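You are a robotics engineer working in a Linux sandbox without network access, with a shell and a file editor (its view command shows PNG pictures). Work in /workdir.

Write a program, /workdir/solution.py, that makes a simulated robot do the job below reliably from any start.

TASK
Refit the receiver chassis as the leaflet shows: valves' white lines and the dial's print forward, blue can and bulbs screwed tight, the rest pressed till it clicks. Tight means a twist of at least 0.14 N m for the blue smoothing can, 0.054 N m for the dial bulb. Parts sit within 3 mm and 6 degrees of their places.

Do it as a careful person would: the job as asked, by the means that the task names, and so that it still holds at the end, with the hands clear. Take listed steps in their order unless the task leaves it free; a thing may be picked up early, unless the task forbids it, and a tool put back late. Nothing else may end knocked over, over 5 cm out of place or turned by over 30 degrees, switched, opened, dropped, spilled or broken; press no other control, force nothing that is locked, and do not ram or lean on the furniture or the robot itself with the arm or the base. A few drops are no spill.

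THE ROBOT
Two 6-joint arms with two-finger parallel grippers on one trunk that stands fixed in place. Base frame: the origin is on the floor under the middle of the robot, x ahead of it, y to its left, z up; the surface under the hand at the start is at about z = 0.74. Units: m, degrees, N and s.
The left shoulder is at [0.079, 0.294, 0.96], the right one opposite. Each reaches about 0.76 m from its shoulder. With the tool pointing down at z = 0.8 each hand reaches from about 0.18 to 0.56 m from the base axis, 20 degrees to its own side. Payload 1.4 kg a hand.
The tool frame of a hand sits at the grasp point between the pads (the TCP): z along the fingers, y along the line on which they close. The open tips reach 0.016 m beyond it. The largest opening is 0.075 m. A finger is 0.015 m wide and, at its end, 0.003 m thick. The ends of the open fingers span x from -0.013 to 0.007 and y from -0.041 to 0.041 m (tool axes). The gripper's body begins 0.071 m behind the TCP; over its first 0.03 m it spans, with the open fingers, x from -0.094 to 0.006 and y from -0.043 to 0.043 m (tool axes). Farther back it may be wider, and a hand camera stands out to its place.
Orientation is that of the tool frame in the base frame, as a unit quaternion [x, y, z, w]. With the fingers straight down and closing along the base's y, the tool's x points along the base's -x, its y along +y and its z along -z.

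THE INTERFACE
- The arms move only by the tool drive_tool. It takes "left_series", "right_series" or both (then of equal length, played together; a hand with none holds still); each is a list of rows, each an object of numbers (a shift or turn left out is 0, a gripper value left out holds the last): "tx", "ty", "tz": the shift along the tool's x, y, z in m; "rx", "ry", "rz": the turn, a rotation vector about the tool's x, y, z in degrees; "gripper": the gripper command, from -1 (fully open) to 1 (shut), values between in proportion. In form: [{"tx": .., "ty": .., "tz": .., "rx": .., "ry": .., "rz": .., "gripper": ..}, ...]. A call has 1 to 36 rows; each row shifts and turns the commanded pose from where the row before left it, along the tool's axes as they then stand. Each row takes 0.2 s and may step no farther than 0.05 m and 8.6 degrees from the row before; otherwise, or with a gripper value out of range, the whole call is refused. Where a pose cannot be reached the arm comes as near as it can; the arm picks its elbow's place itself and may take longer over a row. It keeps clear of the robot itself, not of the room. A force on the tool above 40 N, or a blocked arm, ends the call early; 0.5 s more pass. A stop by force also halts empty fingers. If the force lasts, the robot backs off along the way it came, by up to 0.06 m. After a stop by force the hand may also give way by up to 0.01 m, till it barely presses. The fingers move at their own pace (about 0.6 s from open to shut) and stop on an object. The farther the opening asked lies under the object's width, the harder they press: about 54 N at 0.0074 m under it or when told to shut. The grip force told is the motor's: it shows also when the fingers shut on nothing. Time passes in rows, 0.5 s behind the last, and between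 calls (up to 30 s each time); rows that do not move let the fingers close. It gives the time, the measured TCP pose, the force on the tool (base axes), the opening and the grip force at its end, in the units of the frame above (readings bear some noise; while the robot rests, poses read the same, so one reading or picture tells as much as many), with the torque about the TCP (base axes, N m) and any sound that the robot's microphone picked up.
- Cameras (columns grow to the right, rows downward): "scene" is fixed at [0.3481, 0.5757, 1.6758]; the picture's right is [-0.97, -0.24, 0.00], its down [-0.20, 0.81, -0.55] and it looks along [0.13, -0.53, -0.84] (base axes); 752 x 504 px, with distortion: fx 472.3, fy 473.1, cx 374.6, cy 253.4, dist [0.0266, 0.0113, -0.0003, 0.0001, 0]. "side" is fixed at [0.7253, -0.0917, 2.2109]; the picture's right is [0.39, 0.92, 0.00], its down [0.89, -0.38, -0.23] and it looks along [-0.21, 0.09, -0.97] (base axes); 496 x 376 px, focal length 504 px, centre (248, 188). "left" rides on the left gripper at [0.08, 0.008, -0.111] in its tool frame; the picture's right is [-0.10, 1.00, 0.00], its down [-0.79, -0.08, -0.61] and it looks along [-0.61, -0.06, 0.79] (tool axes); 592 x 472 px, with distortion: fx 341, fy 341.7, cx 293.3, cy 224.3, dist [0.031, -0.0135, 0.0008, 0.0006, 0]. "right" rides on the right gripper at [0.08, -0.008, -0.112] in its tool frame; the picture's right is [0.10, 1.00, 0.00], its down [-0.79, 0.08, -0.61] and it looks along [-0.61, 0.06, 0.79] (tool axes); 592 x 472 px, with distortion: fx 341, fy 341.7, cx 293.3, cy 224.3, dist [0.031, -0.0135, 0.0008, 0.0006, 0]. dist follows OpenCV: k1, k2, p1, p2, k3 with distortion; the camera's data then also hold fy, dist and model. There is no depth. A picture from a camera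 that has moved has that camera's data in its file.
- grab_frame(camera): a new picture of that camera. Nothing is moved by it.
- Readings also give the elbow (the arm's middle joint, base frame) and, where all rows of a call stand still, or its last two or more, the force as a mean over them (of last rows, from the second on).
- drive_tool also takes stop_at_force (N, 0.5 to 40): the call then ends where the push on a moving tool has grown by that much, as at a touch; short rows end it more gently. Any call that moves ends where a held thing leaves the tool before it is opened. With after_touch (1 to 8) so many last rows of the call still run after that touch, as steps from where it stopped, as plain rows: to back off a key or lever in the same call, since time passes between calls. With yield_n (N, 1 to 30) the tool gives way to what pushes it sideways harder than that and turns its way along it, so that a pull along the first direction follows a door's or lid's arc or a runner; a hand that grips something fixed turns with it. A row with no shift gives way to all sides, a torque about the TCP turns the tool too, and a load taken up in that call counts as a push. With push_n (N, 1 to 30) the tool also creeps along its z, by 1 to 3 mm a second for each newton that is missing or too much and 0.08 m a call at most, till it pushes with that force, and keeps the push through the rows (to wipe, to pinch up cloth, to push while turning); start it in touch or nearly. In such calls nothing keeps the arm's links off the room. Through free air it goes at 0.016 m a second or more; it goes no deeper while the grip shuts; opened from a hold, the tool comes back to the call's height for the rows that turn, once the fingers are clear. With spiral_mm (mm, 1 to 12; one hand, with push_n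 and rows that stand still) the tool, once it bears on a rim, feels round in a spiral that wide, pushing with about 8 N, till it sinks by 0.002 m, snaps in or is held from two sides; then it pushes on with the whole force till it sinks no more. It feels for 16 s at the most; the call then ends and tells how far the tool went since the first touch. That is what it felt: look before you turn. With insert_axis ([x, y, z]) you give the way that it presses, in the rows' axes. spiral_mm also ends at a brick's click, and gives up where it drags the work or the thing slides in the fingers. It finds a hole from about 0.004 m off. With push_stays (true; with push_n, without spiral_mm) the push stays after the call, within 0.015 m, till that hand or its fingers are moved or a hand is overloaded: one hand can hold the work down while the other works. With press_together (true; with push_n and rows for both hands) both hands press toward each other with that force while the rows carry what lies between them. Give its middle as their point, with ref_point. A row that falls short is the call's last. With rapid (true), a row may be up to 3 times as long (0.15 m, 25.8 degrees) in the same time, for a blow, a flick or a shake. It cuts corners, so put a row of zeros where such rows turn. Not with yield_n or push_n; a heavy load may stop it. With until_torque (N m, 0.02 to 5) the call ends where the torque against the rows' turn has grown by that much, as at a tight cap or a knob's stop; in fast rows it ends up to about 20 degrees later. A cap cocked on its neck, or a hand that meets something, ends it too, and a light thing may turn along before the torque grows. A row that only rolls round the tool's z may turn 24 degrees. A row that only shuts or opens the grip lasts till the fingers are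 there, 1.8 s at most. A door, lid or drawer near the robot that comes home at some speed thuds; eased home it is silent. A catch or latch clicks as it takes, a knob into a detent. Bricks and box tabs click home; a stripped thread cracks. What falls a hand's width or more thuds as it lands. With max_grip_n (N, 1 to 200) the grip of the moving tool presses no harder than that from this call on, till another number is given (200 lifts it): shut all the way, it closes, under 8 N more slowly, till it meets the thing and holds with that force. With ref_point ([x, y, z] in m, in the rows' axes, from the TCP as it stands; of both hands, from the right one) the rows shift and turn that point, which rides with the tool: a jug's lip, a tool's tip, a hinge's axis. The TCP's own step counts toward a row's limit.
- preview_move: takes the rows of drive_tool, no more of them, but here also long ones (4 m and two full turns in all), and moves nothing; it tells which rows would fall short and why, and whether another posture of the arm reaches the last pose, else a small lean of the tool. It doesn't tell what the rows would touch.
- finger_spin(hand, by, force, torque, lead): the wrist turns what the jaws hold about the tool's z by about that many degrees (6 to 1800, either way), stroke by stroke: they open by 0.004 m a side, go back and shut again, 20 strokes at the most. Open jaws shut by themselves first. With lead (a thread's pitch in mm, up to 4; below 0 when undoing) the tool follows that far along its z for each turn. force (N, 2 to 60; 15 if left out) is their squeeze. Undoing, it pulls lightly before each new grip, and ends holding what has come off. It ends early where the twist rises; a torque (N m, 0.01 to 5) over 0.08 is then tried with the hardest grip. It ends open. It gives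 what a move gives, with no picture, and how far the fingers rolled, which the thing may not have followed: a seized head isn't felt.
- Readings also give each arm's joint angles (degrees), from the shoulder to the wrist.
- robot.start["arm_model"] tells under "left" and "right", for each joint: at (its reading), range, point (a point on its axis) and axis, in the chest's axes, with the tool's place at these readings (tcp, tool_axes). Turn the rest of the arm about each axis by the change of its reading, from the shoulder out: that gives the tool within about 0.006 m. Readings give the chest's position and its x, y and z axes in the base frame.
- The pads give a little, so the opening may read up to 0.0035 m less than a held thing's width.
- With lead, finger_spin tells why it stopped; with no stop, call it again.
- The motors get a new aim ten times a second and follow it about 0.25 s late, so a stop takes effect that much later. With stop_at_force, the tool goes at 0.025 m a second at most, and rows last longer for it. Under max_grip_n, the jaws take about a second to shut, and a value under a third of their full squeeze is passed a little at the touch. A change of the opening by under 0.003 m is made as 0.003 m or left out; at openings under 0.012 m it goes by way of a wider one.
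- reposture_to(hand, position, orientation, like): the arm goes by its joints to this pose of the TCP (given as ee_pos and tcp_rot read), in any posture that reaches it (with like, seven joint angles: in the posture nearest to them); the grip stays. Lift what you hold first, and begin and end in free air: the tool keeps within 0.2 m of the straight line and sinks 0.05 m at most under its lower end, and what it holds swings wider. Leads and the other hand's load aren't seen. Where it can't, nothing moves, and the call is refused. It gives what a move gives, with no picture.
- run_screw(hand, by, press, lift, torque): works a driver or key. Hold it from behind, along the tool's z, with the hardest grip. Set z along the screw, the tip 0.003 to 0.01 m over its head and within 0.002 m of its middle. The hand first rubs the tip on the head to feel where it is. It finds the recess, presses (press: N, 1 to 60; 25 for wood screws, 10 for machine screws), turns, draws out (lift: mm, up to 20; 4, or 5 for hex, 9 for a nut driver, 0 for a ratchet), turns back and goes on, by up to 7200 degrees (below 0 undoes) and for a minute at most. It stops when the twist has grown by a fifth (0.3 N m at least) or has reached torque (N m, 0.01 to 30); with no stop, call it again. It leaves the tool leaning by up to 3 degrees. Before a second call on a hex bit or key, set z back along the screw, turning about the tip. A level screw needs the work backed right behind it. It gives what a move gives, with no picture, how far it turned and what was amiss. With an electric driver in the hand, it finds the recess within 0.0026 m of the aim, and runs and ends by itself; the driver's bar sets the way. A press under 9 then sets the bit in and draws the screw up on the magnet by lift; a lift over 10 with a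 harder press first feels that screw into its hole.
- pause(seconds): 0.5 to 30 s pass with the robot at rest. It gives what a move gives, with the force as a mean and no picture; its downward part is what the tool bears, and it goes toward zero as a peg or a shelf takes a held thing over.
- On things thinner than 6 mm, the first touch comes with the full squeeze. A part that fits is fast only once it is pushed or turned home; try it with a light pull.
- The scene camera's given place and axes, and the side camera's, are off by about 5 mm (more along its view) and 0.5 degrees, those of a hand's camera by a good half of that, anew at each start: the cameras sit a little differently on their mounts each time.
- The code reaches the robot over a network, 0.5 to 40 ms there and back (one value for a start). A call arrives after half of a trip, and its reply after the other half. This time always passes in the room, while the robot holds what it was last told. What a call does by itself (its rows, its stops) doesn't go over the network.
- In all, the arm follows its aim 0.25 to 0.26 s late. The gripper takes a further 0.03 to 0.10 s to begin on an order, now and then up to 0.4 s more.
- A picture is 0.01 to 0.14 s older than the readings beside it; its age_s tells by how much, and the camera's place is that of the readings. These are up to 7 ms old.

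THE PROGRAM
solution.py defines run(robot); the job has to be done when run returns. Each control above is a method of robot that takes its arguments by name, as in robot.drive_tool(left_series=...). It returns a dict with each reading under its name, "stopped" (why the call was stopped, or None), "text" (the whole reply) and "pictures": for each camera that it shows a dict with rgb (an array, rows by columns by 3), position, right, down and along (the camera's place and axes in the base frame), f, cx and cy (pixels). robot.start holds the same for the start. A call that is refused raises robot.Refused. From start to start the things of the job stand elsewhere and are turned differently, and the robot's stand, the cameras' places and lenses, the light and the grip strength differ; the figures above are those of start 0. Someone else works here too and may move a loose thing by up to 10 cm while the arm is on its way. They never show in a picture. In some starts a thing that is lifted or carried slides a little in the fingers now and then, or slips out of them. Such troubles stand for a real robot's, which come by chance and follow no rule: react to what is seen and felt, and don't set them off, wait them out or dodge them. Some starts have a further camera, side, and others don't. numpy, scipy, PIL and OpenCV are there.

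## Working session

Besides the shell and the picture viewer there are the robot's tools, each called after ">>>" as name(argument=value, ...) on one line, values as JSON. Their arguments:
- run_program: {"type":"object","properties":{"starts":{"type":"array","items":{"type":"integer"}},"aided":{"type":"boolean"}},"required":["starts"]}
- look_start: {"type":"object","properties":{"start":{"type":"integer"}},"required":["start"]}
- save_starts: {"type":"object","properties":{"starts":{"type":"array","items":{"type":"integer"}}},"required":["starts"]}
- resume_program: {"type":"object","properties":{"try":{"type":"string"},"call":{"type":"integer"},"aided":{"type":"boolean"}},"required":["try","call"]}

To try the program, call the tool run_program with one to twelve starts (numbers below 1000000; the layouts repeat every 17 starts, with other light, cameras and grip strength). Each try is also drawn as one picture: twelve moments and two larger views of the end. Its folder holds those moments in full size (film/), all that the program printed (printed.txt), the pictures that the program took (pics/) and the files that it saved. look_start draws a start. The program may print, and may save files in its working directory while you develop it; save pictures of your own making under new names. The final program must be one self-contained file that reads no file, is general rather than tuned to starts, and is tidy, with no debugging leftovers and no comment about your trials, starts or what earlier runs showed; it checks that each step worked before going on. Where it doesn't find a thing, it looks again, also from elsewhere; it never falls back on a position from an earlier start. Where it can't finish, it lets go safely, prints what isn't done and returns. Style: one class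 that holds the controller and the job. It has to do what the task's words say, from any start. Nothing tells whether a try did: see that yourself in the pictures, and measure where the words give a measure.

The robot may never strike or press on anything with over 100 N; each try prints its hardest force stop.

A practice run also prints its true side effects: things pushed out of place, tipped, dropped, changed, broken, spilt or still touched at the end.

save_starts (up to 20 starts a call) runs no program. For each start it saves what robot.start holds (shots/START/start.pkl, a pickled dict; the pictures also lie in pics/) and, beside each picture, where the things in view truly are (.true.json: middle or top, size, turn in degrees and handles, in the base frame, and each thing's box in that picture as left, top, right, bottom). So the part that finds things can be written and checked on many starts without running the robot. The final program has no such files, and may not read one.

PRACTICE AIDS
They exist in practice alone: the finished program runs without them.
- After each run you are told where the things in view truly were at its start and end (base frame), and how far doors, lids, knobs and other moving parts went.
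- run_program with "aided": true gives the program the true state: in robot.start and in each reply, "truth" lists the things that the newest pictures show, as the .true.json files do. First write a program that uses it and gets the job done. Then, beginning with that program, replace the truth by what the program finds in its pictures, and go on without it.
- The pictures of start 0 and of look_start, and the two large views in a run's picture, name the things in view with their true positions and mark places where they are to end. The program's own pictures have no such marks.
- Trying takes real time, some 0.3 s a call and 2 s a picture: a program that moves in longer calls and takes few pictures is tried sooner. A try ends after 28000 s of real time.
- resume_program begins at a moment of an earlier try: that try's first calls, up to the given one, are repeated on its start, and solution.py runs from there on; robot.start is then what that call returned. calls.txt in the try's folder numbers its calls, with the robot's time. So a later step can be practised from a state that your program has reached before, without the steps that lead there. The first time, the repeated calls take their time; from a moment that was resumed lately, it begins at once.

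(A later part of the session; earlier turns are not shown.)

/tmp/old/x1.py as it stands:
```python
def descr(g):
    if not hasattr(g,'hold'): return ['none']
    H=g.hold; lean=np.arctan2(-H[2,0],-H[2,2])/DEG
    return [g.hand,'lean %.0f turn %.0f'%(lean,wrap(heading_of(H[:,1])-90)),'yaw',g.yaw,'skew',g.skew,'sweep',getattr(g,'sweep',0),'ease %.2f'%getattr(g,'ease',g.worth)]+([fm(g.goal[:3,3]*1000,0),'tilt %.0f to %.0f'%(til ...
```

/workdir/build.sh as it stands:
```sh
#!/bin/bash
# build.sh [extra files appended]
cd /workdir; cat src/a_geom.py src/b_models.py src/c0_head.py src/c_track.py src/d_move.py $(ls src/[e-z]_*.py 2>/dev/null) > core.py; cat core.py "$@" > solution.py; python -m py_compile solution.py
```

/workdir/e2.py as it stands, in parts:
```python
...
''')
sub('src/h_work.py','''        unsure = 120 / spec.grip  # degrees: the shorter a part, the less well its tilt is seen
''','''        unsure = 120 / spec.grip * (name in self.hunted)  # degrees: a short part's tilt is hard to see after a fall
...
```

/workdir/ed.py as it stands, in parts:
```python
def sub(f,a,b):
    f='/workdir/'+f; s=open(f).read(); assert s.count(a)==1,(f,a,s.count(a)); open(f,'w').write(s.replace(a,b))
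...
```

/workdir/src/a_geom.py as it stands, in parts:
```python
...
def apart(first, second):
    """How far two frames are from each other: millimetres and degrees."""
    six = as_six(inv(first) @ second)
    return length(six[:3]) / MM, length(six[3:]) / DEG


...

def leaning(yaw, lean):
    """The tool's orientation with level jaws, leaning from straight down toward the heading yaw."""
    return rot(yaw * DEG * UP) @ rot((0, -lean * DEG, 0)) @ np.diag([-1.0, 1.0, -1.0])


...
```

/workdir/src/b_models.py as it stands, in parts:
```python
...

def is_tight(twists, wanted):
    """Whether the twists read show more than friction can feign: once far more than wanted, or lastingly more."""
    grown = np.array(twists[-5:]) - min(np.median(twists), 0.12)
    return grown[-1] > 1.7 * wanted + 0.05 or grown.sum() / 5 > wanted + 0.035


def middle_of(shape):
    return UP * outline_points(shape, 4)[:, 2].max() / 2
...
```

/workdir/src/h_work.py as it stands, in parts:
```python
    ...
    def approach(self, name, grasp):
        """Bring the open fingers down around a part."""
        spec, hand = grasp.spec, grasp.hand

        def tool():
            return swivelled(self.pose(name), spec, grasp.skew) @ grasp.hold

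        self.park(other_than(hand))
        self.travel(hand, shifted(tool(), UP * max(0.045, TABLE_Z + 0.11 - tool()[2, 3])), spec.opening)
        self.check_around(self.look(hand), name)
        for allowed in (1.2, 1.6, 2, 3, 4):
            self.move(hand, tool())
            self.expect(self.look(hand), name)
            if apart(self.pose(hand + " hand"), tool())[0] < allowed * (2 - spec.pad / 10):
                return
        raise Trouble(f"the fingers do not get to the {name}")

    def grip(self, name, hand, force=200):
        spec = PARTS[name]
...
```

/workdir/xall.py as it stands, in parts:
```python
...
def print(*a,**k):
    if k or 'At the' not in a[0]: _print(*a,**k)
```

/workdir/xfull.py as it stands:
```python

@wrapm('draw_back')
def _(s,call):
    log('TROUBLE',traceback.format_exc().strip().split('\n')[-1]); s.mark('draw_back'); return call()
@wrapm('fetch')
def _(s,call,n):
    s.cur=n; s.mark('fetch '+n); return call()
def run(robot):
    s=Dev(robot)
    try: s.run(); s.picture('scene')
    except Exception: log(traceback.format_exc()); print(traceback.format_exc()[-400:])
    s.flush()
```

```bash
cd /workdir && cat > e5.py <<'E'
from ed import *
import re
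sub('src/h_work.py','''        spec, hand = grasp.spec, grasp.hand

        def tool():''','''        spec, hand, arm = grasp.spec, grasp.hand, self.arms[grasp.hand]

        def tool():''')
sub('src/h_work.py','''(2 - spec.pad / 10):
                return
''','''(2 - spec.pad / 10):
                return
            if apart(arm.read, arm.aim)[0] > 20:  # something is in the way
                break
''')
t='''def is_tight(twists, wanted):
    """Whether the twists read show more than friction can feign: once far more than wanted, or lastingly more."""
    grown = np.array(twists[-5:]) - min(np.median(twists), 0.12)
    return grown[-1] > 1.7 * wanted + 0.05 or grown.sum() / 5 > wanted + 0.035


'''
sub('src/b_models.py',t,'')
sub('src/a_geom.py','def leaning(yaw',t+'def leaning(yaw')
s=open('src/c_track.py').read().rstrip('\n')+'\n'; open('src/c_track.py','w').write(s)
E
python e5.py && ./build.sh src/zz_run.txt && awk 'length>120' solution.py; python -m pyflakes solution.py 2>&1 | head; python -m pycodestyle --max-line-length=120 solution.py 2>&1 | head; python - <<'E'
import re
s=open('/workdir/solution.py').read()
print([s[m.end():m.end()+30] for m in re.finditer(r'\n\n\n+(?= )',s)], [s[m.end():m.end()+30] for m in re.finditer(r'\n\n\n\n',s)])
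for n in re.findall(r'def (\w+)',s)+re.findall(r'^([A-Z_]+) =',s,re.M):
    if len(re.findall(r'\b'+n+r'\b',s))<2: print('unused',n)
E
tail -6 solution.py; wc -l solution.py; timeout 550 python t40.py 0 9
```

```text
python3.13: No module named pyflakes
python3.13: No module named pycodestyle
[] []
unused __init__
        print("The chassis is refitted." if finished else
              "Not done: " + ", ".join(name for name in PARTS if name not in self.done) + ".")


def run(robot):
    ChassisRefit(robot).run()
1906 solution.py
0 first  [380 -232] 82 | FIT r 0.73 1s
1 second [392 -428] 14 | r g19 s15 0.15 t90 | FIT r 0.44 40s
2 blue c [283 -144] 82 | FIT r 0.93 1s
3 first  [657 -345] -179 | r g52  0.73 t0 | FIT r 0.52 6s
4 second [667 -389] -44 | r g52  0.70 t90 | FIT r 0.45 6s
5 blue c [452 -356] 5 | FIT r 0.99 0s
6 first  [716 -68] -47 | NO 12s
7 second [476 -405] -102 | r g52  0.65 t90 | FIT r 0.44 9s
8 blue c [401 -389] -65 | r g36  0.88 t90 | FIT r 0.99 13s
```

```bash
cd /workdir && rm -rf src_046 && cp -r src src_046 && md5sum solution.py && ls runs/045_start72
```

```text
fd4a5e8fdf7ebb44359999c1d9d083c9  solution.py
calls.txt
film
film.png
log.txt
my
pics
printed.txt
solution.py
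```

>>> run_program(starts=[204,205,206,207,208,209,210,211,212,213], aided=false)

```text
start 204: the program ran to its end; ended at 1337 s after 602 calls; force stops 0; side effects: none; picture: runs/046_start204/film.png
truly, at the start (base frame, m): receiver chassis middle [0.605, -0.013, 0.784], turned -91.0 degrees; black dial glass middle [0.596, -0.407, 0.774], turned -157.0 degrees; red valve middle [0.475, 0.218, 0.787], turned -72.0 degrees; gold valve middle [0.411, 0.226, 0.787], turned -132.0 degrees; grey valve middle [0.483, 0.284, 0.783], turned -87.0 degrees; glass valve middle [0.546, 0.276, 0.792], turned -112.0 degrees; black valve middle [0.538, 0.21, 0.789], turned -57.0 degrees; cream tuning drum middle [0.419, 0.292, 0.758], turned -97.0 degrees; copper coil can middle [0.632, -0.223, 0.779], turned -87.0 degrees; silver valve screen middle [0.423, 0.385, 0.771], turned -58.0 degrees; copper coil can middle [0.636, -0.289, 0.779], turned -87.0 degrees; silver valve screen middle [0.669, 0.343, 0.771], turned -74.0 degrees; blue smoothing can middle [0.572, -0.293, 0.781], turned -87.0 degrees; green voltage plug middle [0.569, -0.227, 0.758], turned -87.0 degrees; dial bulb middle [0.505, -0.23, 0.761], turned -87.0 degrees; dial bulb middle [0.509, -0.296, 0.761], turned -87.0 degrees
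truly, at the end (base frame, m): receiver chassis middle [0.604, -0.013, 0.784], turned -91.0 degrees; black dial glass middle [0.54, -0.012, 0.81], turned -91.0 degrees; red valve middle [0.675, 0.114, 0.823], turned -91.0 degrees; gold valve middle [0.672, -0.016, 0.823], turned -91.0 degrees; grey valve middle [0.605, 0.049, 0.819], turned -91.0 degrees; glass valve middle [0.604, -0.015, 0.828], turned -91.0 degrees; black valve middle [0.603, -0.079, 0.825], turned -91.0 degrees; cream tuning drum middle [0.607, 0.115, 0.823], turned -114.0 degrees; copper coil can middle [0.674, 0.049, 0.816], turned -62.0 degrees; silver valve screen middle [0.675, 0.114, 0.813], turned -89.0 degrees; copper coil can middle [0.671, -0.081, 0.816], turned -69.0 degrees; silver valve screen middle [0.672, -0.016, 0.813], turned -81.0 degrees; blue smoothing can middle [0.602, -0.143, 0.818], turned -76.0 degrees; green voltage plug middle [0.539, -0.154, 0.796], turned -76.0 degrees; dial bulb middle [0.544, 0.09, 0.812], turned -62.0 degrees; dial bulb middle [0.54, -0.114, 0.812], turned -69.0 degrees
The chassis is refitted.

start 205: the program ran to its end; ended at 1216 s after 543 calls; force stops 0; side effects: none; picture: runs/046_start205/film.png
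truly, at the start (base frame, m): receiver chassis middle [0.557, -0.008, 0.784], turned -89.0 degrees; black dial glass middle [0.464, -0.386, 0.774], turned 177.0 degrees; red valve middle [0.506, 0.225, 0.787], turned -75.0 degrees; gold valve middle [0.443, 0.235, 0.787], turned -135.0 degrees; grey valve middle [0.517, 0.29, 0.783], turned -90.0 degrees; glass valve middle [0.58, 0.279, 0.792], turned -115.0 degrees; black valve middle [0.569, 0.214, 0.789], turned -60.0 degrees; cream tuning drum middle [0.454, 0.3, 0.758], turned -100.0 degrees; copper coil can middle [0.619, -0.232, 0.779], turned -94.0 degrees; silver valve screen middle [0.448, 0.388, 0.771], turned -89.0 degrees; copper coil can middle [0.615, -0.298, 0.779], turned -94.0 degrees; silver valve screen middle [0.666, 0.339, 0.771], turned -96.0 degrees; blue smoothing can middle [0.551, -0.294, 0.781], turned -94.0 degrees; green voltage plug middle [0.555, -0.228, 0.758], turned -94.0 degrees; dial bulb middle [0.491, -0.224, 0.761], turned -94.0 degrees; dial bulb middle [0.487, -0.29, 0.761], turned -94.0 degrees
truly, at the end (base frame, m): receiver chassis middle [0.557, -0.008, 0.784], turned -89.0 degrees; black dial glass middle [0.492, -0.008, 0.81], turned -89.0 degrees; red valve middle [0.623, 0.121, 0.823], turned -90.0 degrees; gold valve middle [0.625, -0.009, 0.823], turned -89.0 degrees; grey valve middle [0.556, 0.054, 0.819], turned -89.0 degrees; glass valve middle [0.557, -0.01, 0.828], turned -89.0 degrees; black valve middle [0.558, -0.074, 0.825], turned -89.0 degrees; cream tuning drum middle [0.555, 0.12, 0.823], turned -7.0 degrees; copper coil can middle [0.624, 0.056, 0.816], turned -93.0 degrees; silver valve screen middle [0.623, 0.121, 0.813], turned -118.0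 degrees; copper coil can middle [0.626, -0.074, 0.816], turned -74.0 degrees; silver valve screen middle [0.625, -0.009, 0.813], turned -108.0 degrees; blue smoothing can middle [0.559, -0.138, 0.818], turned -82.0 degrees; green voltage plug middle [0.497, -0.151, 0.796], turned -59.0 degrees; dial bulb middle [0.493, 0.093, 0.812], turned -67.0 degrees; dial bulb middle [0.496, -0.111, 0.812], turned -75.0 degrees
The chassis is refitted.

start 206: the program ran to its end; ended at 1181 s after 524 calls; force stops 0; side effects: none; picture: runs/046_start206/film.png
truly, at the start (base frame, m): receiver chassis middle [0.528, -0.003, 0.784], turned -87.0 degrees; black dial glass middle [0.461, -0.401, 0.774], turned -154.0 degrees; red valve middle [0.542, 0.223, 0.787], turned -64.0 degrees; gold valve middle [0.478, 0.221, 0.787], turned -124.0 degrees; grey valve middle [0.541, 0.289, 0.783], turned -79.0 degrees; glass valve middle [0.605, 0.29, 0.792], turned -104.0 degrees; black valve middle [0.606, 0.224, 0.789], turned -49.0 degrees; cream tuning drum middle [0.477, 0.287, 0.758], turned -89.0 degrees; copper coil can middle [0.562, -0.225, 0.779], turned -91.0 degrees; silver valve screen middle [0.453, 0.362, 0.771], turned -93.0 degrees; copper coil can middle [0.561, -0.291, 0.779], turned -91.0 degrees; silver valve screen middle [0.703, 0.371, 0.771], turned -78.0 degrees; blue smoothing can middle [0.497, -0.29, 0.781], turned -91.0 degrees; green voltage plug middle [0.498, -0.224, 0.758], turned -91.0 degrees; dial bulb middle [0.434, -0.223, 0.761], turned -91.0 degrees; dial bulb middle [0.433, -0.289, 0.761], turned -91.0 degrees
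truly, at the end (base frame, m): receiver chassis middle [0.528, -0.003, 0.784], turned -87.0 degrees; black dial glass middle [0.463, -0.006, 0.81], turned -87.0 degrees; red valve middle [0.59, 0.128, 0.823], turned -88.0 degrees; gold valve middle [0.596, -0.002, 0.823], turned -88.0 degrees; grey valve middle [0.525, 0.059, 0.819], turned -88.0 degrees; glass valve middle [0.528, -0.005, 0.828], turned -87.0 degrees; black valve middle [0.531, -0.069, 0.825], turned -87.0 degrees; cream tuning drum middle [0.522, 0.125, 0.823], turned 152.0 degrees; copper coil can middle [0.593, 0.063, 0.816], turned -88.0 degrees; silver valve screen middle [0.59, 0.128, 0.813], turned -120.0 degrees; copper coil can middle [0.599, -0.067, 0.816], turned -65.0 degrees; silver valve screen middle [0.596, -0.002, 0.813], turned -114.0 degrees; blue smoothing can middle [0.533, -0.133, 0.818], turned -72.0 degrees; green voltage plug middle [0.472, -0.148, 0.796], turned -80.0 degrees; dial bulb middle [0.461, 0.096, 0.812], turned -57.0 degrees; dial bulb middle [0.47, -0.108, 0.812], turned -57.0 degrees
The chassis is refitted.

start 207: the program ran to its end; ended at 1281 s after 581 calls; force stops 0; side effects: none; picture: runs/046_start207/film.png
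truly, at the start (base frame, m): receiver chassis middle [0.606, -0.011, 0.784], turned -93.0 degrees; black dial glass middle [0.503, -0.393, 0.774], turned -169.0 degrees; red valve middle [0.507, 0.234, 0.787], turned -70.0 degrees; gold valve middle [0.443, 0.24, 0.787], turned -130.0 degrees; grey valve middle [0.513, 0.3, 0.783], turned -85.0 degrees; glass valve middle [0.577, 0.294, 0.792], turned -110.0 degrees; black valve middle [0.571, 0.228, 0.789], turned -55.0 degrees; cream tuning drum middle [0.449, 0.306, 0.758], turned -95.0 degrees; copper coil can middle [0.58, -0.235, 0.779], turned -90.0 degrees; silver valve screen middle [0.517, 0.415, 0.771], turned -97.0 degrees; copper coil can middle [0.58, -0.301, 0.779], turned -90.0 degrees; silver valve screen middle [0.626, 0.412, 0.771], turned -108.0 degrees; blue smoothing can middle [0.516, -0.301, 0.781], turned -90.0 degrees; green voltage plug middle [0.516, -0.235, 0.758], turned -90.0 degrees; dial bulb middle [0.452, -0.235, 0.761], turned -90.0 degrees; dial bulb middle [0.452, -0.301, 0.761], turned -90.0 degrees
truly, at the end (base frame, m): receiver chassis middle [0.606, -0.011, 0.784], turned -93.0 degrees; black dial glass middle [0.542, -0.008, 0.81], turned -92.0 degrees; red valve middle [0.679, 0.114, 0.823], turned -93.0 degrees; gold valve middle [0.673, -0.016, 0.823], turned -92.0 degrees; grey valve middle [0.608, 0.051, 0.819], turned -93.0 degrees; glass valve middle [0.605, -0.013, 0.828], turned -93.0 degrees; black valve middle [0.603, -0.076, 0.825], turned -93.0 degrees; cream tuning drum middle [0.611, 0.117, 0.823], turned -108.0 degrees; copper coil can middle [0.676, 0.049, 0.816], turned -47.0 degrees; silver valve screen middle [0.679, 0.114, 0.813], turned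 -130.0 degrees; copper coil can middle [0.67, -0.081, 0.816], turned -70.0 degrees; silver valve screen middle [0.673, -0.016, 0.813], turned -134.0 degrees; blue smoothing can middle [0.6, -0.14, 0.818], turned -70.0 degrees; green voltage plug middle [0.537, -0.15, 0.796], turned -78.0 degrees; dial bulb middle [0.548, 0.094, 0.812], turned -57.0 degrees; dial bulb middle [0.539, -0.11, 0.812], turned -70.0 degrees
The chassis is refitted.

start 208: the program ran to its end; ended at 1154 s after 510 calls; force stops 2, the hardest at 40 N; side effects: none; picture: runs/046_start208/film.png
truly, at the start (base frame, m): receiver chassis middle [0.532, 0.009, 0.784], turned -89.0 degrees; black dial glass middle [0.522, -0.401, 0.774], turned -149.0 degrees; red valve middle [0.518, 0.227, 0.787], turned -67.0 degrees; gold valve middle [0.454, 0.229, 0.787], turned -127.0 degrees; grey valve middle [0.52, 0.293, 0.783], turned -82.0 degrees; glass valve middle [0.584, 0.291, 0.792], turned -107.0 degrees; black valve middle [0.582, 0.225, 0.789], turned -52.0 degrees; cream tuning drum middle [0.456, 0.295, 0.758], turned -92.0 degrees; copper coil can middle [0.594, -0.228, 0.779], turned -102.0 degrees; silver valve screen middle [0.495, 0.378, 0.771], turned -117.0 degrees; copper coil can middle [0.58, -0.293, 0.779], turned -102.0 degrees; silver valve screen middle [0.698, 0.261, 0.771], turned -55.0 degrees; blue smoothing can middle [0.518, -0.28, 0.781], turned -102.0 degrees; green voltage plug middle [0.531, -0.215, 0.758], turned -102.0 degrees; dial bulb middle [0.468, -0.202, 0.761], turned -102.0 degrees; dial bulb middle [0.455, -0.267, 0.761], turned -102.0 degrees
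truly, at the end (base frame, m): receiver chassis middle [0.532, 0.009, 0.784], turned -89.0 degrees; black dial glass middle [0.468, 0.009, 0.81], turned -89.0 degrees; red valve middle [0.598, 0.138, 0.823], turned -90.0 degrees; gold valve middle [0.6, 0.008, 0.823], turned -90.0 degrees; grey valve middle [0.531, 0.071, 0.819], turned -89.0 degrees; glass valve middle [0.532, 0.007, 0.828], turned -89.0 degrees; black valve middle [0.533, -0.057, 0.825], turned -89.0 degrees; cream tuning drum middle [0.53, 0.137, 0.823], turned 1.0 degrees; copper coil can middle [0.599, 0.073, 0.816], turned -97.0 degrees; silver valve screen middle [0.598, 0.138, 0.813], turned -139.0 degrees; copper coil can middle [0.601, -0.057, 0.816], turned -81.0 degrees; silver valve screen middle [0.6, 0.008, 0.813], turned -48.0 degrees; blue smoothing can middle [0.534, -0.121, 0.818], turned -89.0 degrees; green voltage plug middle [0.472, -0.133, 0.796], turned -96.0 degrees; dial bulb middle [0.469, 0.11, 0.812], turned -66.0 degrees; dial bulb middle [0.471, -0.093, 0.812], turned -74.0 degrees
The chassis is refitted.

start 209: the program ran to its end; ended at 1191 s after 534 calls; force stops 1, the hardest at 40 N; side effects: none; picture: runs/046_start209/film.png
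truly, at the start (base frame, m): receiver chassis middle [0.525, -0.005, 0.784], turned -90.0 degrees; black dial glass middle [0.596, -0.381, 0.774], turned -158.0 degrees; red valve middle [0.512, 0.223, 0.787], turned -69.0 degrees; gold valve middle [0.448, 0.227, 0.787], turned -129.0 degrees; grey valve middle [0.517, 0.288, 0.783], turned -84.0 degrees; glass valve middle [0.58, 0.284, 0.792], turned -109.0 degrees; black valve middle [0.576, 0.218, 0.789], turned -54.0 degrees; cream tuning drum middle [0.453, 0.293, 0.758], turned -94.0 degrees; copper coil can middle [0.59, -0.232, 0.779], turned -95.0 degrees; silver valve screen middle [0.487, 0.378, 0.771], turned -105.0 degrees; copper coil can middle [0.584, -0.297, 0.779], turned -95.0 degrees; silver valve screen middle [0.616, 0.411, 0.771], turned -118.0 degrees; blue smoothing can middle [0.52, -0.292, 0.781], turned -95.0 degrees; green voltage plug middle [0.526, -0.226, 0.758], turned -95.0 degrees; dial bulb middle [0.462, -0.221, 0.761], turned -95.0 degrees; dial bulb middle [0.457, -0.287, 0.761], turned -95.0 degrees
truly, at the end (base frame, m): receiver chassis middle [0.525, -0.005, 0.784], turned -90.0 degrees; black dial glass middle [0.461, -0.005, 0.81], turned -90.0 degrees; red valve middle [0.593, 0.123, 0.823], turned -90.0 degrees; gold valve middle [0.593, -0.007, 0.823], turned -90.0 degrees; grey valve middle [0.525, 0.057, 0.819], turned -90.0 degrees; glass valve middle [0.525, -0.007, 0.828], turned -89.0 degrees; black valve middle [0.526, -0.071, 0.826], turned -88.0 degrees; cream tuning drum middle [0.525, 0.123, 0.823], turned 150.0 degrees; copper coil can middle [0.593, 0.058, 0.816], turned -97.0 degrees; silver valve screen middle [0.593, 0.123, 0.813], turned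 -128.0 degrees; copper coil can middle [0.594, -0.072, 0.816], turned -75.0 degrees; silver valve screen middle [0.593, -0.007, 0.813], turned -162.0 degrees; blue smoothing can middle [0.526, -0.135, 0.818], turned -83.0 degrees; green voltage plug middle [0.464, -0.147, 0.796], turned -97.0 degrees; dial bulb middle [0.463, 0.097, 0.812], turned -60.0 degrees; dial bulb middle [0.464, -0.107, 0.812], turned -69.0 degrees
The chassis is refitted.

start 210: the program ran to its end; ended at 1232 s after 544 calls; force stops 0; side effects: none; picture: runs/046_start210/film.png
truly, at the start (base frame, m): receiver chassis middle [0.546, -0.01, 0.784], turned -94.0 degrees; black dial glass middle [0.509, -0.412, 0.774], turned -157.0 degrees; red valve middle [0.497, 0.224, 0.787], turned -68.0 degrees; gold valve middle [0.433, 0.227, 0.787], turned -128.0 degrees; grey valve middle [0.501, 0.29, 0.783], turned -83.0 degrees; glass valve middle [0.564, 0.287, 0.792], turned -108.0 degrees; black valve middle [0.561, 0.221, 0.789], turned -53.0 degrees; cream tuning drum middle [0.437, 0.293, 0.758], turned -93.0 degrees; copper coil can middle [0.601, -0.238, 0.779], turned -95.0 degrees; silver valve screen middle [0.474, 0.403, 0.771], turned -58.0 degrees; copper coil can middle [0.595, -0.304, 0.779], turned -95.0 degrees; silver valve screen middle [0.555, 0.36, 0.771], turned -81.0 degrees; blue smoothing can middle [0.531, -0.299, 0.781], turned -95.0 degrees; green voltage plug middle [0.537, -0.233, 0.758], turned -95.0 degrees; dial bulb middle [0.473, -0.228, 0.761], turned -95.0 degrees; dial bulb middle [0.468, -0.294, 0.761], turned -95.0 degrees
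truly, at the end (base frame, m): receiver chassis middle [0.546, -0.01, 0.784], turned -94.0 degrees; black dial glass middle [0.482, -0.005, 0.81], turned -94.0 degrees; red valve middle [0.622, 0.114, 0.823], turned -94.0 degrees; gold valve middle [0.614, -0.016, 0.823], turned -94.0 degrees; grey valve middle [0.55, 0.052, 0.819], turned -94.0 degrees; glass valve middle [0.546, -0.012, 0.828], turned -93.0 degrees; black valve middle [0.542, -0.076, 0.825], turned -93.0 degrees; cream tuning drum middle [0.555, 0.118, 0.823], turned -101.0 degrees; copper coil can middle [0.618, 0.049, 0.816], turned -94.0 degrees; silver valve screen middle [0.622, 0.113, 0.813], turned -93.0 degrees; copper coil can middle [0.61, -0.081, 0.816], turned -78.0 degrees; silver valve screen middle [0.614, -0.016, 0.813], turned -92.0 degrees; blue smoothing can middle [0.538, -0.14, 0.818], turned -86.0 degrees; green voltage plug middle [0.475, -0.147, 0.796], turned -101.0 degrees; dial bulb middle [0.491, 0.096, 0.812], turned -64.0 degrees; dial bulb middle [0.478, -0.108, 0.812], turned -72.0 degrees
The chassis is refitted.

start 211: the program ran to its end; ended at 1194 s after 522 calls; force stops 0; side effects: none; picture: runs/046_start211/film.png
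truly, at the start (base frame, m): receiver chassis middle [0.528, -0.01, 0.784], turned -90.0 degrees; black dial glass middle [0.642, -0.4, 0.774], turned -145.0 degrees; red valve middle [0.535, 0.202, 0.787], turned -69.0 degrees; gold valve middle [0.472, 0.207, 0.787], turned -129.0 degrees; grey valve middle [0.541, 0.268, 0.783], turned -84.0 degrees; glass valve middle [0.604, 0.263, 0.792], turned -109.0 degrees; black valve middle [0.599, 0.197, 0.789], turned -54.0 degrees; cream tuning drum middle [0.477, 0.272, 0.758], turned -94.0 degrees; copper coil can middle [0.602, -0.23, 0.779], turned -90.0 degrees; silver valve screen middle [0.457, 0.371, 0.771], turned -103.0 degrees; copper coil can middle [0.602, -0.296, 0.779], turned -90.0 degrees; silver valve screen middle [0.534, 0.358, 0.771], turned -78.0 degrees; blue smoothing can middle [0.538, -0.296, 0.781], turned -90.0 degrees; green voltage plug middle [0.538, -0.23, 0.758], turned -90.0 degrees; dial bulb middle [0.474, -0.229, 0.761], turned -90.0 degrees; dial bulb middle [0.474, -0.295, 0.761], turned -90.0 degrees
truly, at the end (base frame, m): receiver chassis middle [0.528, -0.01, 0.784], turned -90.0 degrees; black dial glass middle [0.463, -0.01, 0.81], turned -90.0 degrees; red valve middle [0.596, 0.118, 0.823], turned -91.0 degrees; gold valve middle [0.596, -0.012, 0.823], turned -91.0 degrees; grey valve middle [0.528, 0.052, 0.819], turned -91.0 degrees; glass valve middle [0.528, -0.012, 0.828], turned -90.0 degrees; black valve middle [0.527, -0.076, 0.825], turned -90.0 degrees; cream tuning drum middle [0.528, 0.118, 0.823], turned 150.0 degrees; copper coil can middle [0.596, 0.053, 0.816], turned -90.0 degrees; silver valve screen middle [0.596, 0.118, 0.813], turned -134.0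 degrees; copper coil can middle [0.595, -0.077, 0.816], turned -68.0 degrees; silver valve screen middle [0.596, -0.012, 0.813], turned -114.0 degrees; blue smoothing can middle [0.527, -0.14, 0.818], turned -75.0 degrees; green voltage plug middle [0.465, -0.152, 0.796], turned -91.0 degrees; dial bulb middle [0.466, 0.092, 0.812], turned -53.0 degrees; dial bulb middle [0.465, -0.112, 0.812], turned -60.0 degrees
The chassis is refitted.

start 212: the program ran to its end; ended at 1556 s after 724 calls; force stops 0; side effects: none; picture: runs/046_start212/film.png
truly, at the start (base frame, m): receiver chassis middle [0.616, 0.008, 0.784], turned -92.0 degrees; black dial glass middle [0.476, -0.393, 0.774], turned -162.0 degrees; red valve middle [0.56, 0.234, 0.787], turned -62.0 degrees; gold valve middle [0.496, 0.23, 0.787], turned -122.0 degrees; grey valve middle [0.556, 0.3, 0.783], turned -77.0 degrees; glass valve middle [0.62, 0.303, 0.792], turned -102.0 degrees; black valve middle [0.624, 0.237, 0.789], turned -47.0 degrees; cream tuning drum middle [0.492, 0.296, 0.758], turned -87.0 degrees; copper coil can middle [0.587, -0.223, 0.779], turned -90.0 degrees; silver valve screen middle [0.52, 0.382, 0.771], turned -88.0 degrees; copper coil can middle [0.588, -0.289, 0.779], turned -90.0 degrees; silver valve screen middle [0.696, 0.362, 0.771], turned -100.0 degrees; blue smoothing can middle [0.524, -0.289, 0.781], turned -90.0 degrees; green voltage plug middle [0.523, -0.223, 0.758], turned -90.0 degrees; dial bulb middle [0.459, -0.224, 0.761], turned -90.0 degrees; dial bulb middle [0.46, -0.29, 0.761], turned -90.0 degrees
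truly, at the end (base frame, m): receiver chassis middle [0.616, 0.008, 0.784], turned -92.0 degrees; black dial glass middle [0.552, 0.01, 0.81], turned -92.0 degrees; red valve middle [0.687, 0.134, 0.823], turned -92.0 degrees; gold valve middle [0.683, 0.004, 0.823], turned -92.0 degrees; grey valve middle [0.617, 0.07, 0.819], turned -92.0 degrees; glass valve middle [0.615, 0.006, 0.828], turned -92.0 degrees; black valve middle [0.614, -0.058, 0.825], turned -91.0 degrees; cream tuning drum middle [0.619, 0.136, 0.823], turned -106.0 degrees; copper coil can middle [0.685, 0.069, 0.816], turned -46.0 degrees; silver valve screen middle [0.687, 0.134, 0.813], turned -112.0 degrees; copper coil can middle [0.682, -0.061, 0.816], turned -70.0 degrees; silver valve screen middle [0.684, 0.004, 0.813], turned -84.0 degrees; blue smoothing can middle [0.612, -0.122, 0.818], turned -69.0 degrees; green voltage plug middle [0.55, -0.132, 0.796], turned 28.0 degrees; dial bulb middle [0.556, 0.112, 0.812], turned -62.0 degrees; dial bulb middle [0.551, -0.092, 0.812], turned -69.0 degrees
At the dial glass: the dial glass does not go into its place.
The chassis is refitted.

start 213: the program ran to its end; ended at 1239 s after 570 calls; force stops 0; side effects: none; picture: runs/046_start213/film.png
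truly, at the start (base frame, m): receiver chassis middle [0.563, 0.0, 0.784], turned -89.0 degrees; black dial glass middle [0.569, -0.406, 0.774], turned -162.0 degrees; red valve middle [0.484, 0.235, 0.787], turned -70.0 degrees; gold valve middle [0.42, 0.241, 0.787], turned -130.0 degrees; grey valve middle [0.49, 0.3, 0.783], turned -85.0 degrees; glass valve middle [0.554, 0.294, 0.792], turned -110.0 degrees; black valve middle [0.547, 0.229, 0.789], turned -55.0 degrees; cream tuning drum middle [0.426, 0.306, 0.758], turned -95.0 degrees; copper coil can middle [0.616, -0.221, 0.779], turned -87.0 degrees; silver valve screen middle [0.429, 0.38, 0.771], turned -69.0 degrees; copper coil can middle [0.62, -0.287, 0.779], turned -87.0 degrees; silver valve screen middle [0.689, 0.247, 0.771], turned -87.0 degrees; blue smoothing can middle [0.556, -0.29, 0.781], turned -87.0 degrees; green voltage plug middle [0.552, -0.224, 0.758], turned -87.0 degrees; dial bulb middle [0.489, -0.227, 0.761], turned -87.0 degrees; dial bulb middle [0.492, -0.293, 0.761], turned -87.0 degrees
truly, at the end (base frame, m): receiver chassis middle [0.563, -0.001, 0.784], turned -89.0 degrees; black dial glass middle [0.499, -0.001, 0.81], turned -89.0 degrees; red valve middle [0.629, 0.129, 0.823], turned -90.0 degrees; gold valve middle [0.632, -0.002, 0.823], turned -88.0 degrees; grey valve middle [0.563, 0.061, 0.819], turned -89.0 degrees; glass valve middle [0.564, -0.003, 0.828], turned -89.0 degrees; black valve middle [0.564, -0.067, 0.825], turned -89.0 degrees; cream tuning drum middle [0.562, 0.127, 0.823], turned -104.0 degrees; copper coil can middle [0.631, 0.063, 0.816], turned -60.0 degrees; silver valve screen middle [0.63, 0.128, 0.813], turned -95.0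 degrees; copper coil can middle [0.632, -0.067, 0.816], turned -67.0 degrees; silver valve screen middle [0.632, -0.002, 0.813], turned -51.0 degrees; blue smoothing can middle [0.565, -0.131, 0.818], turned -74.0 degrees; green voltage plug middle [0.504, -0.143, 0.796], turned -59.0 degrees; dial bulb middle [0.5, 0.101, 0.812], turned -60.0 degrees; dial bulb middle [0.503, -0.103, 0.812], turned -66.0 degrees
The chassis is refitted.
```

```bash
cd /workdir && md5sum solution.py && cp solution.py final_046.py && ls runs/046_start209 && sed -n '1,3p;38,44p' runs/046_start209/calls.txt | cut -c1-260; for d in runs/046*; do echo -n "$(grep -ci 'snap\|click' $d/calls.txt) "; done; ls runs/046_start209/pics | wc -l; ls runs/046_start209/pics | tail -3
```

```text
fd4a5e8fdf7ebb44359999c1d9d083c9  solution.py
calls.txt
film
film.png
pics
printed.txt
solution.py
1 3.1 s drive_tool
2 6.3 s drive_tool
3 6.3 s grab_frame
38 95.2 s drive_tool
39 99.7 s drive_tool
40 100.6 s drive_tool
41 103.0 s drive_tool
42 103.0 s grab_frame
43 111.6 s drive_tool
44 111.6 s grab_frame
0 0 0 0 0 0 0 0 0 0 378
582_right.png
585_right.json
585_right.png
```

View /workdir/runs/046_start212/film.png

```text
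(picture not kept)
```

```bash
cd /workdir && cat > t50.py <<'E'
import re,glob,sys,pickle
for run in sorted(sum((glob.glob(f'runs/{p}*') for p in sys.argv[1:]),[])):
    L=open(run+'/log.txt').read().split('\n'); out=[]; cur=None
    for i,l in enumerate(L):
        if l.startswith('=== screw'): cur=l[10:].split(' (')[0]; T=[]
        elif cur and re.match(r'\d+ \d+s',l):
            m=re.search(r'F \[[^]]*\] \[(\S+) (\S+) (\S+)\] gap (\S+) (\S+)',l)
            if float(m[5])>10 and int(l.split()[3])>1: T.append(float(m[3]))
        elif cur and l.startswith('LEFT'):
            m=re.search(r'yaw (\S+) tilt',L[i+2]); import numpy as np
            out.append('%s base %.2f last %s yaw %s'%(cur[:4],np.median(T),' '.join('%.2f'%t for t in T[-3:]).replace('0.','.'),m and m[1][:-2])); cur=None
    ch=[re.search(r'yaw (\S+) tilt',L[i+2]) for i,l in enumerate(L) if l.startswith('LEFT dial')]
    print(run[5:],'ch',ch and ch[-1] and ch[-1][1],'|',' | '.join(out))
E
python t50.py 042 044
```

```text
042_start39 ch 0.0 | blue base 0.05 last .06 .05 .35 yaw 15 | firs base 0.03 last .11 .08 .20 yaw 30 | seco base 0.03 last .03 .03 .25 yaw 22
042_start42 ch -2.0 | blue base 0.05 last .05 .23 .60 yaw 21 | firs base 0.04 last .05 .12 .19 yaw 28 | seco base 0.02 last .00 .10 .25 yaw 21
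042_start44 ch 7.0 | blue base 0.04 last .03 .22 .51 yaw 15 | firs base 0.01 last -.03 .04 .27 yaw 27 | seco base 0.03 last .05 .10 .27 yaw 22
042_start57 ch -4.0 | blue base 0.04 last .02 .29 .51 yaw 4 | firs base 0.02 last .01 .02 .23 yaw 26 | seco base 0.04 last .03 .07 .29 yaw 18
042_start58 ch -1.0 | blue base 0.04 last .00 .29 .61 yaw 15 | firs base 0.04 last -.05 .08 .25 yaw 36 | seco base 0.03 last -.03 .10 .27 yaw 30
042_start60 ch 1.0 | blue base 0.04 last .06 .25 .65 yaw 15 | firs base 0.04 last .05 .08 .22 yaw 30 | seco base 0.02 last -.03 .10 .23 yaw 23
042_start62 ch -2.0 | blue base 0.06 last .06 .29 .41 yaw 28 | firs base 0.03 last .08 .13 .23 yaw 43 | seco base 0.04 last .11 .12 .21 yaw 29
042_start63 ch -3.0 | blue base 0.05 last .12 .29 .49 yaw 19 | firs base 0.03 last .01 .08 .28 yaw 34 | seco base 0.04 last .07 .16 .36 yaw 19
044_start64 ch -2.0 | blue base 0.04 last .14 .29 .51 yaw 31 | firs base 0.03 last .05 .03 .19 yaw -65 | seco base 0.04 last .17 .16 .37 yaw 29
044_start66 ch 7.0 | blue base 0.04 last .03 .25 .52 yaw 14 | firs base 0.04 last .06 .12 .43 yaw 171 | seco base 0.01 last .02 .03 .19 yaw 20
044_start69 ch 1.0 | blue base 0.04 last .03 .17 .38 yaw 8 | firs base 0.02 last .02 .11 .24 yaw 24 | seco base 0.04 last .06 .02 .24 yaw 15
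044_start70 ch 3.0 | blue base 0.04 last .09 .32 .66 yaw 15 | firs base 0.02 last .08 .08 .21 yaw 32 | seco base 0.03 last .08 .16 .27 yaw 37
```

```bash
cd /workdir && ./build.sh dev.py x1.py xfull.py
```

```text
(no output)
```

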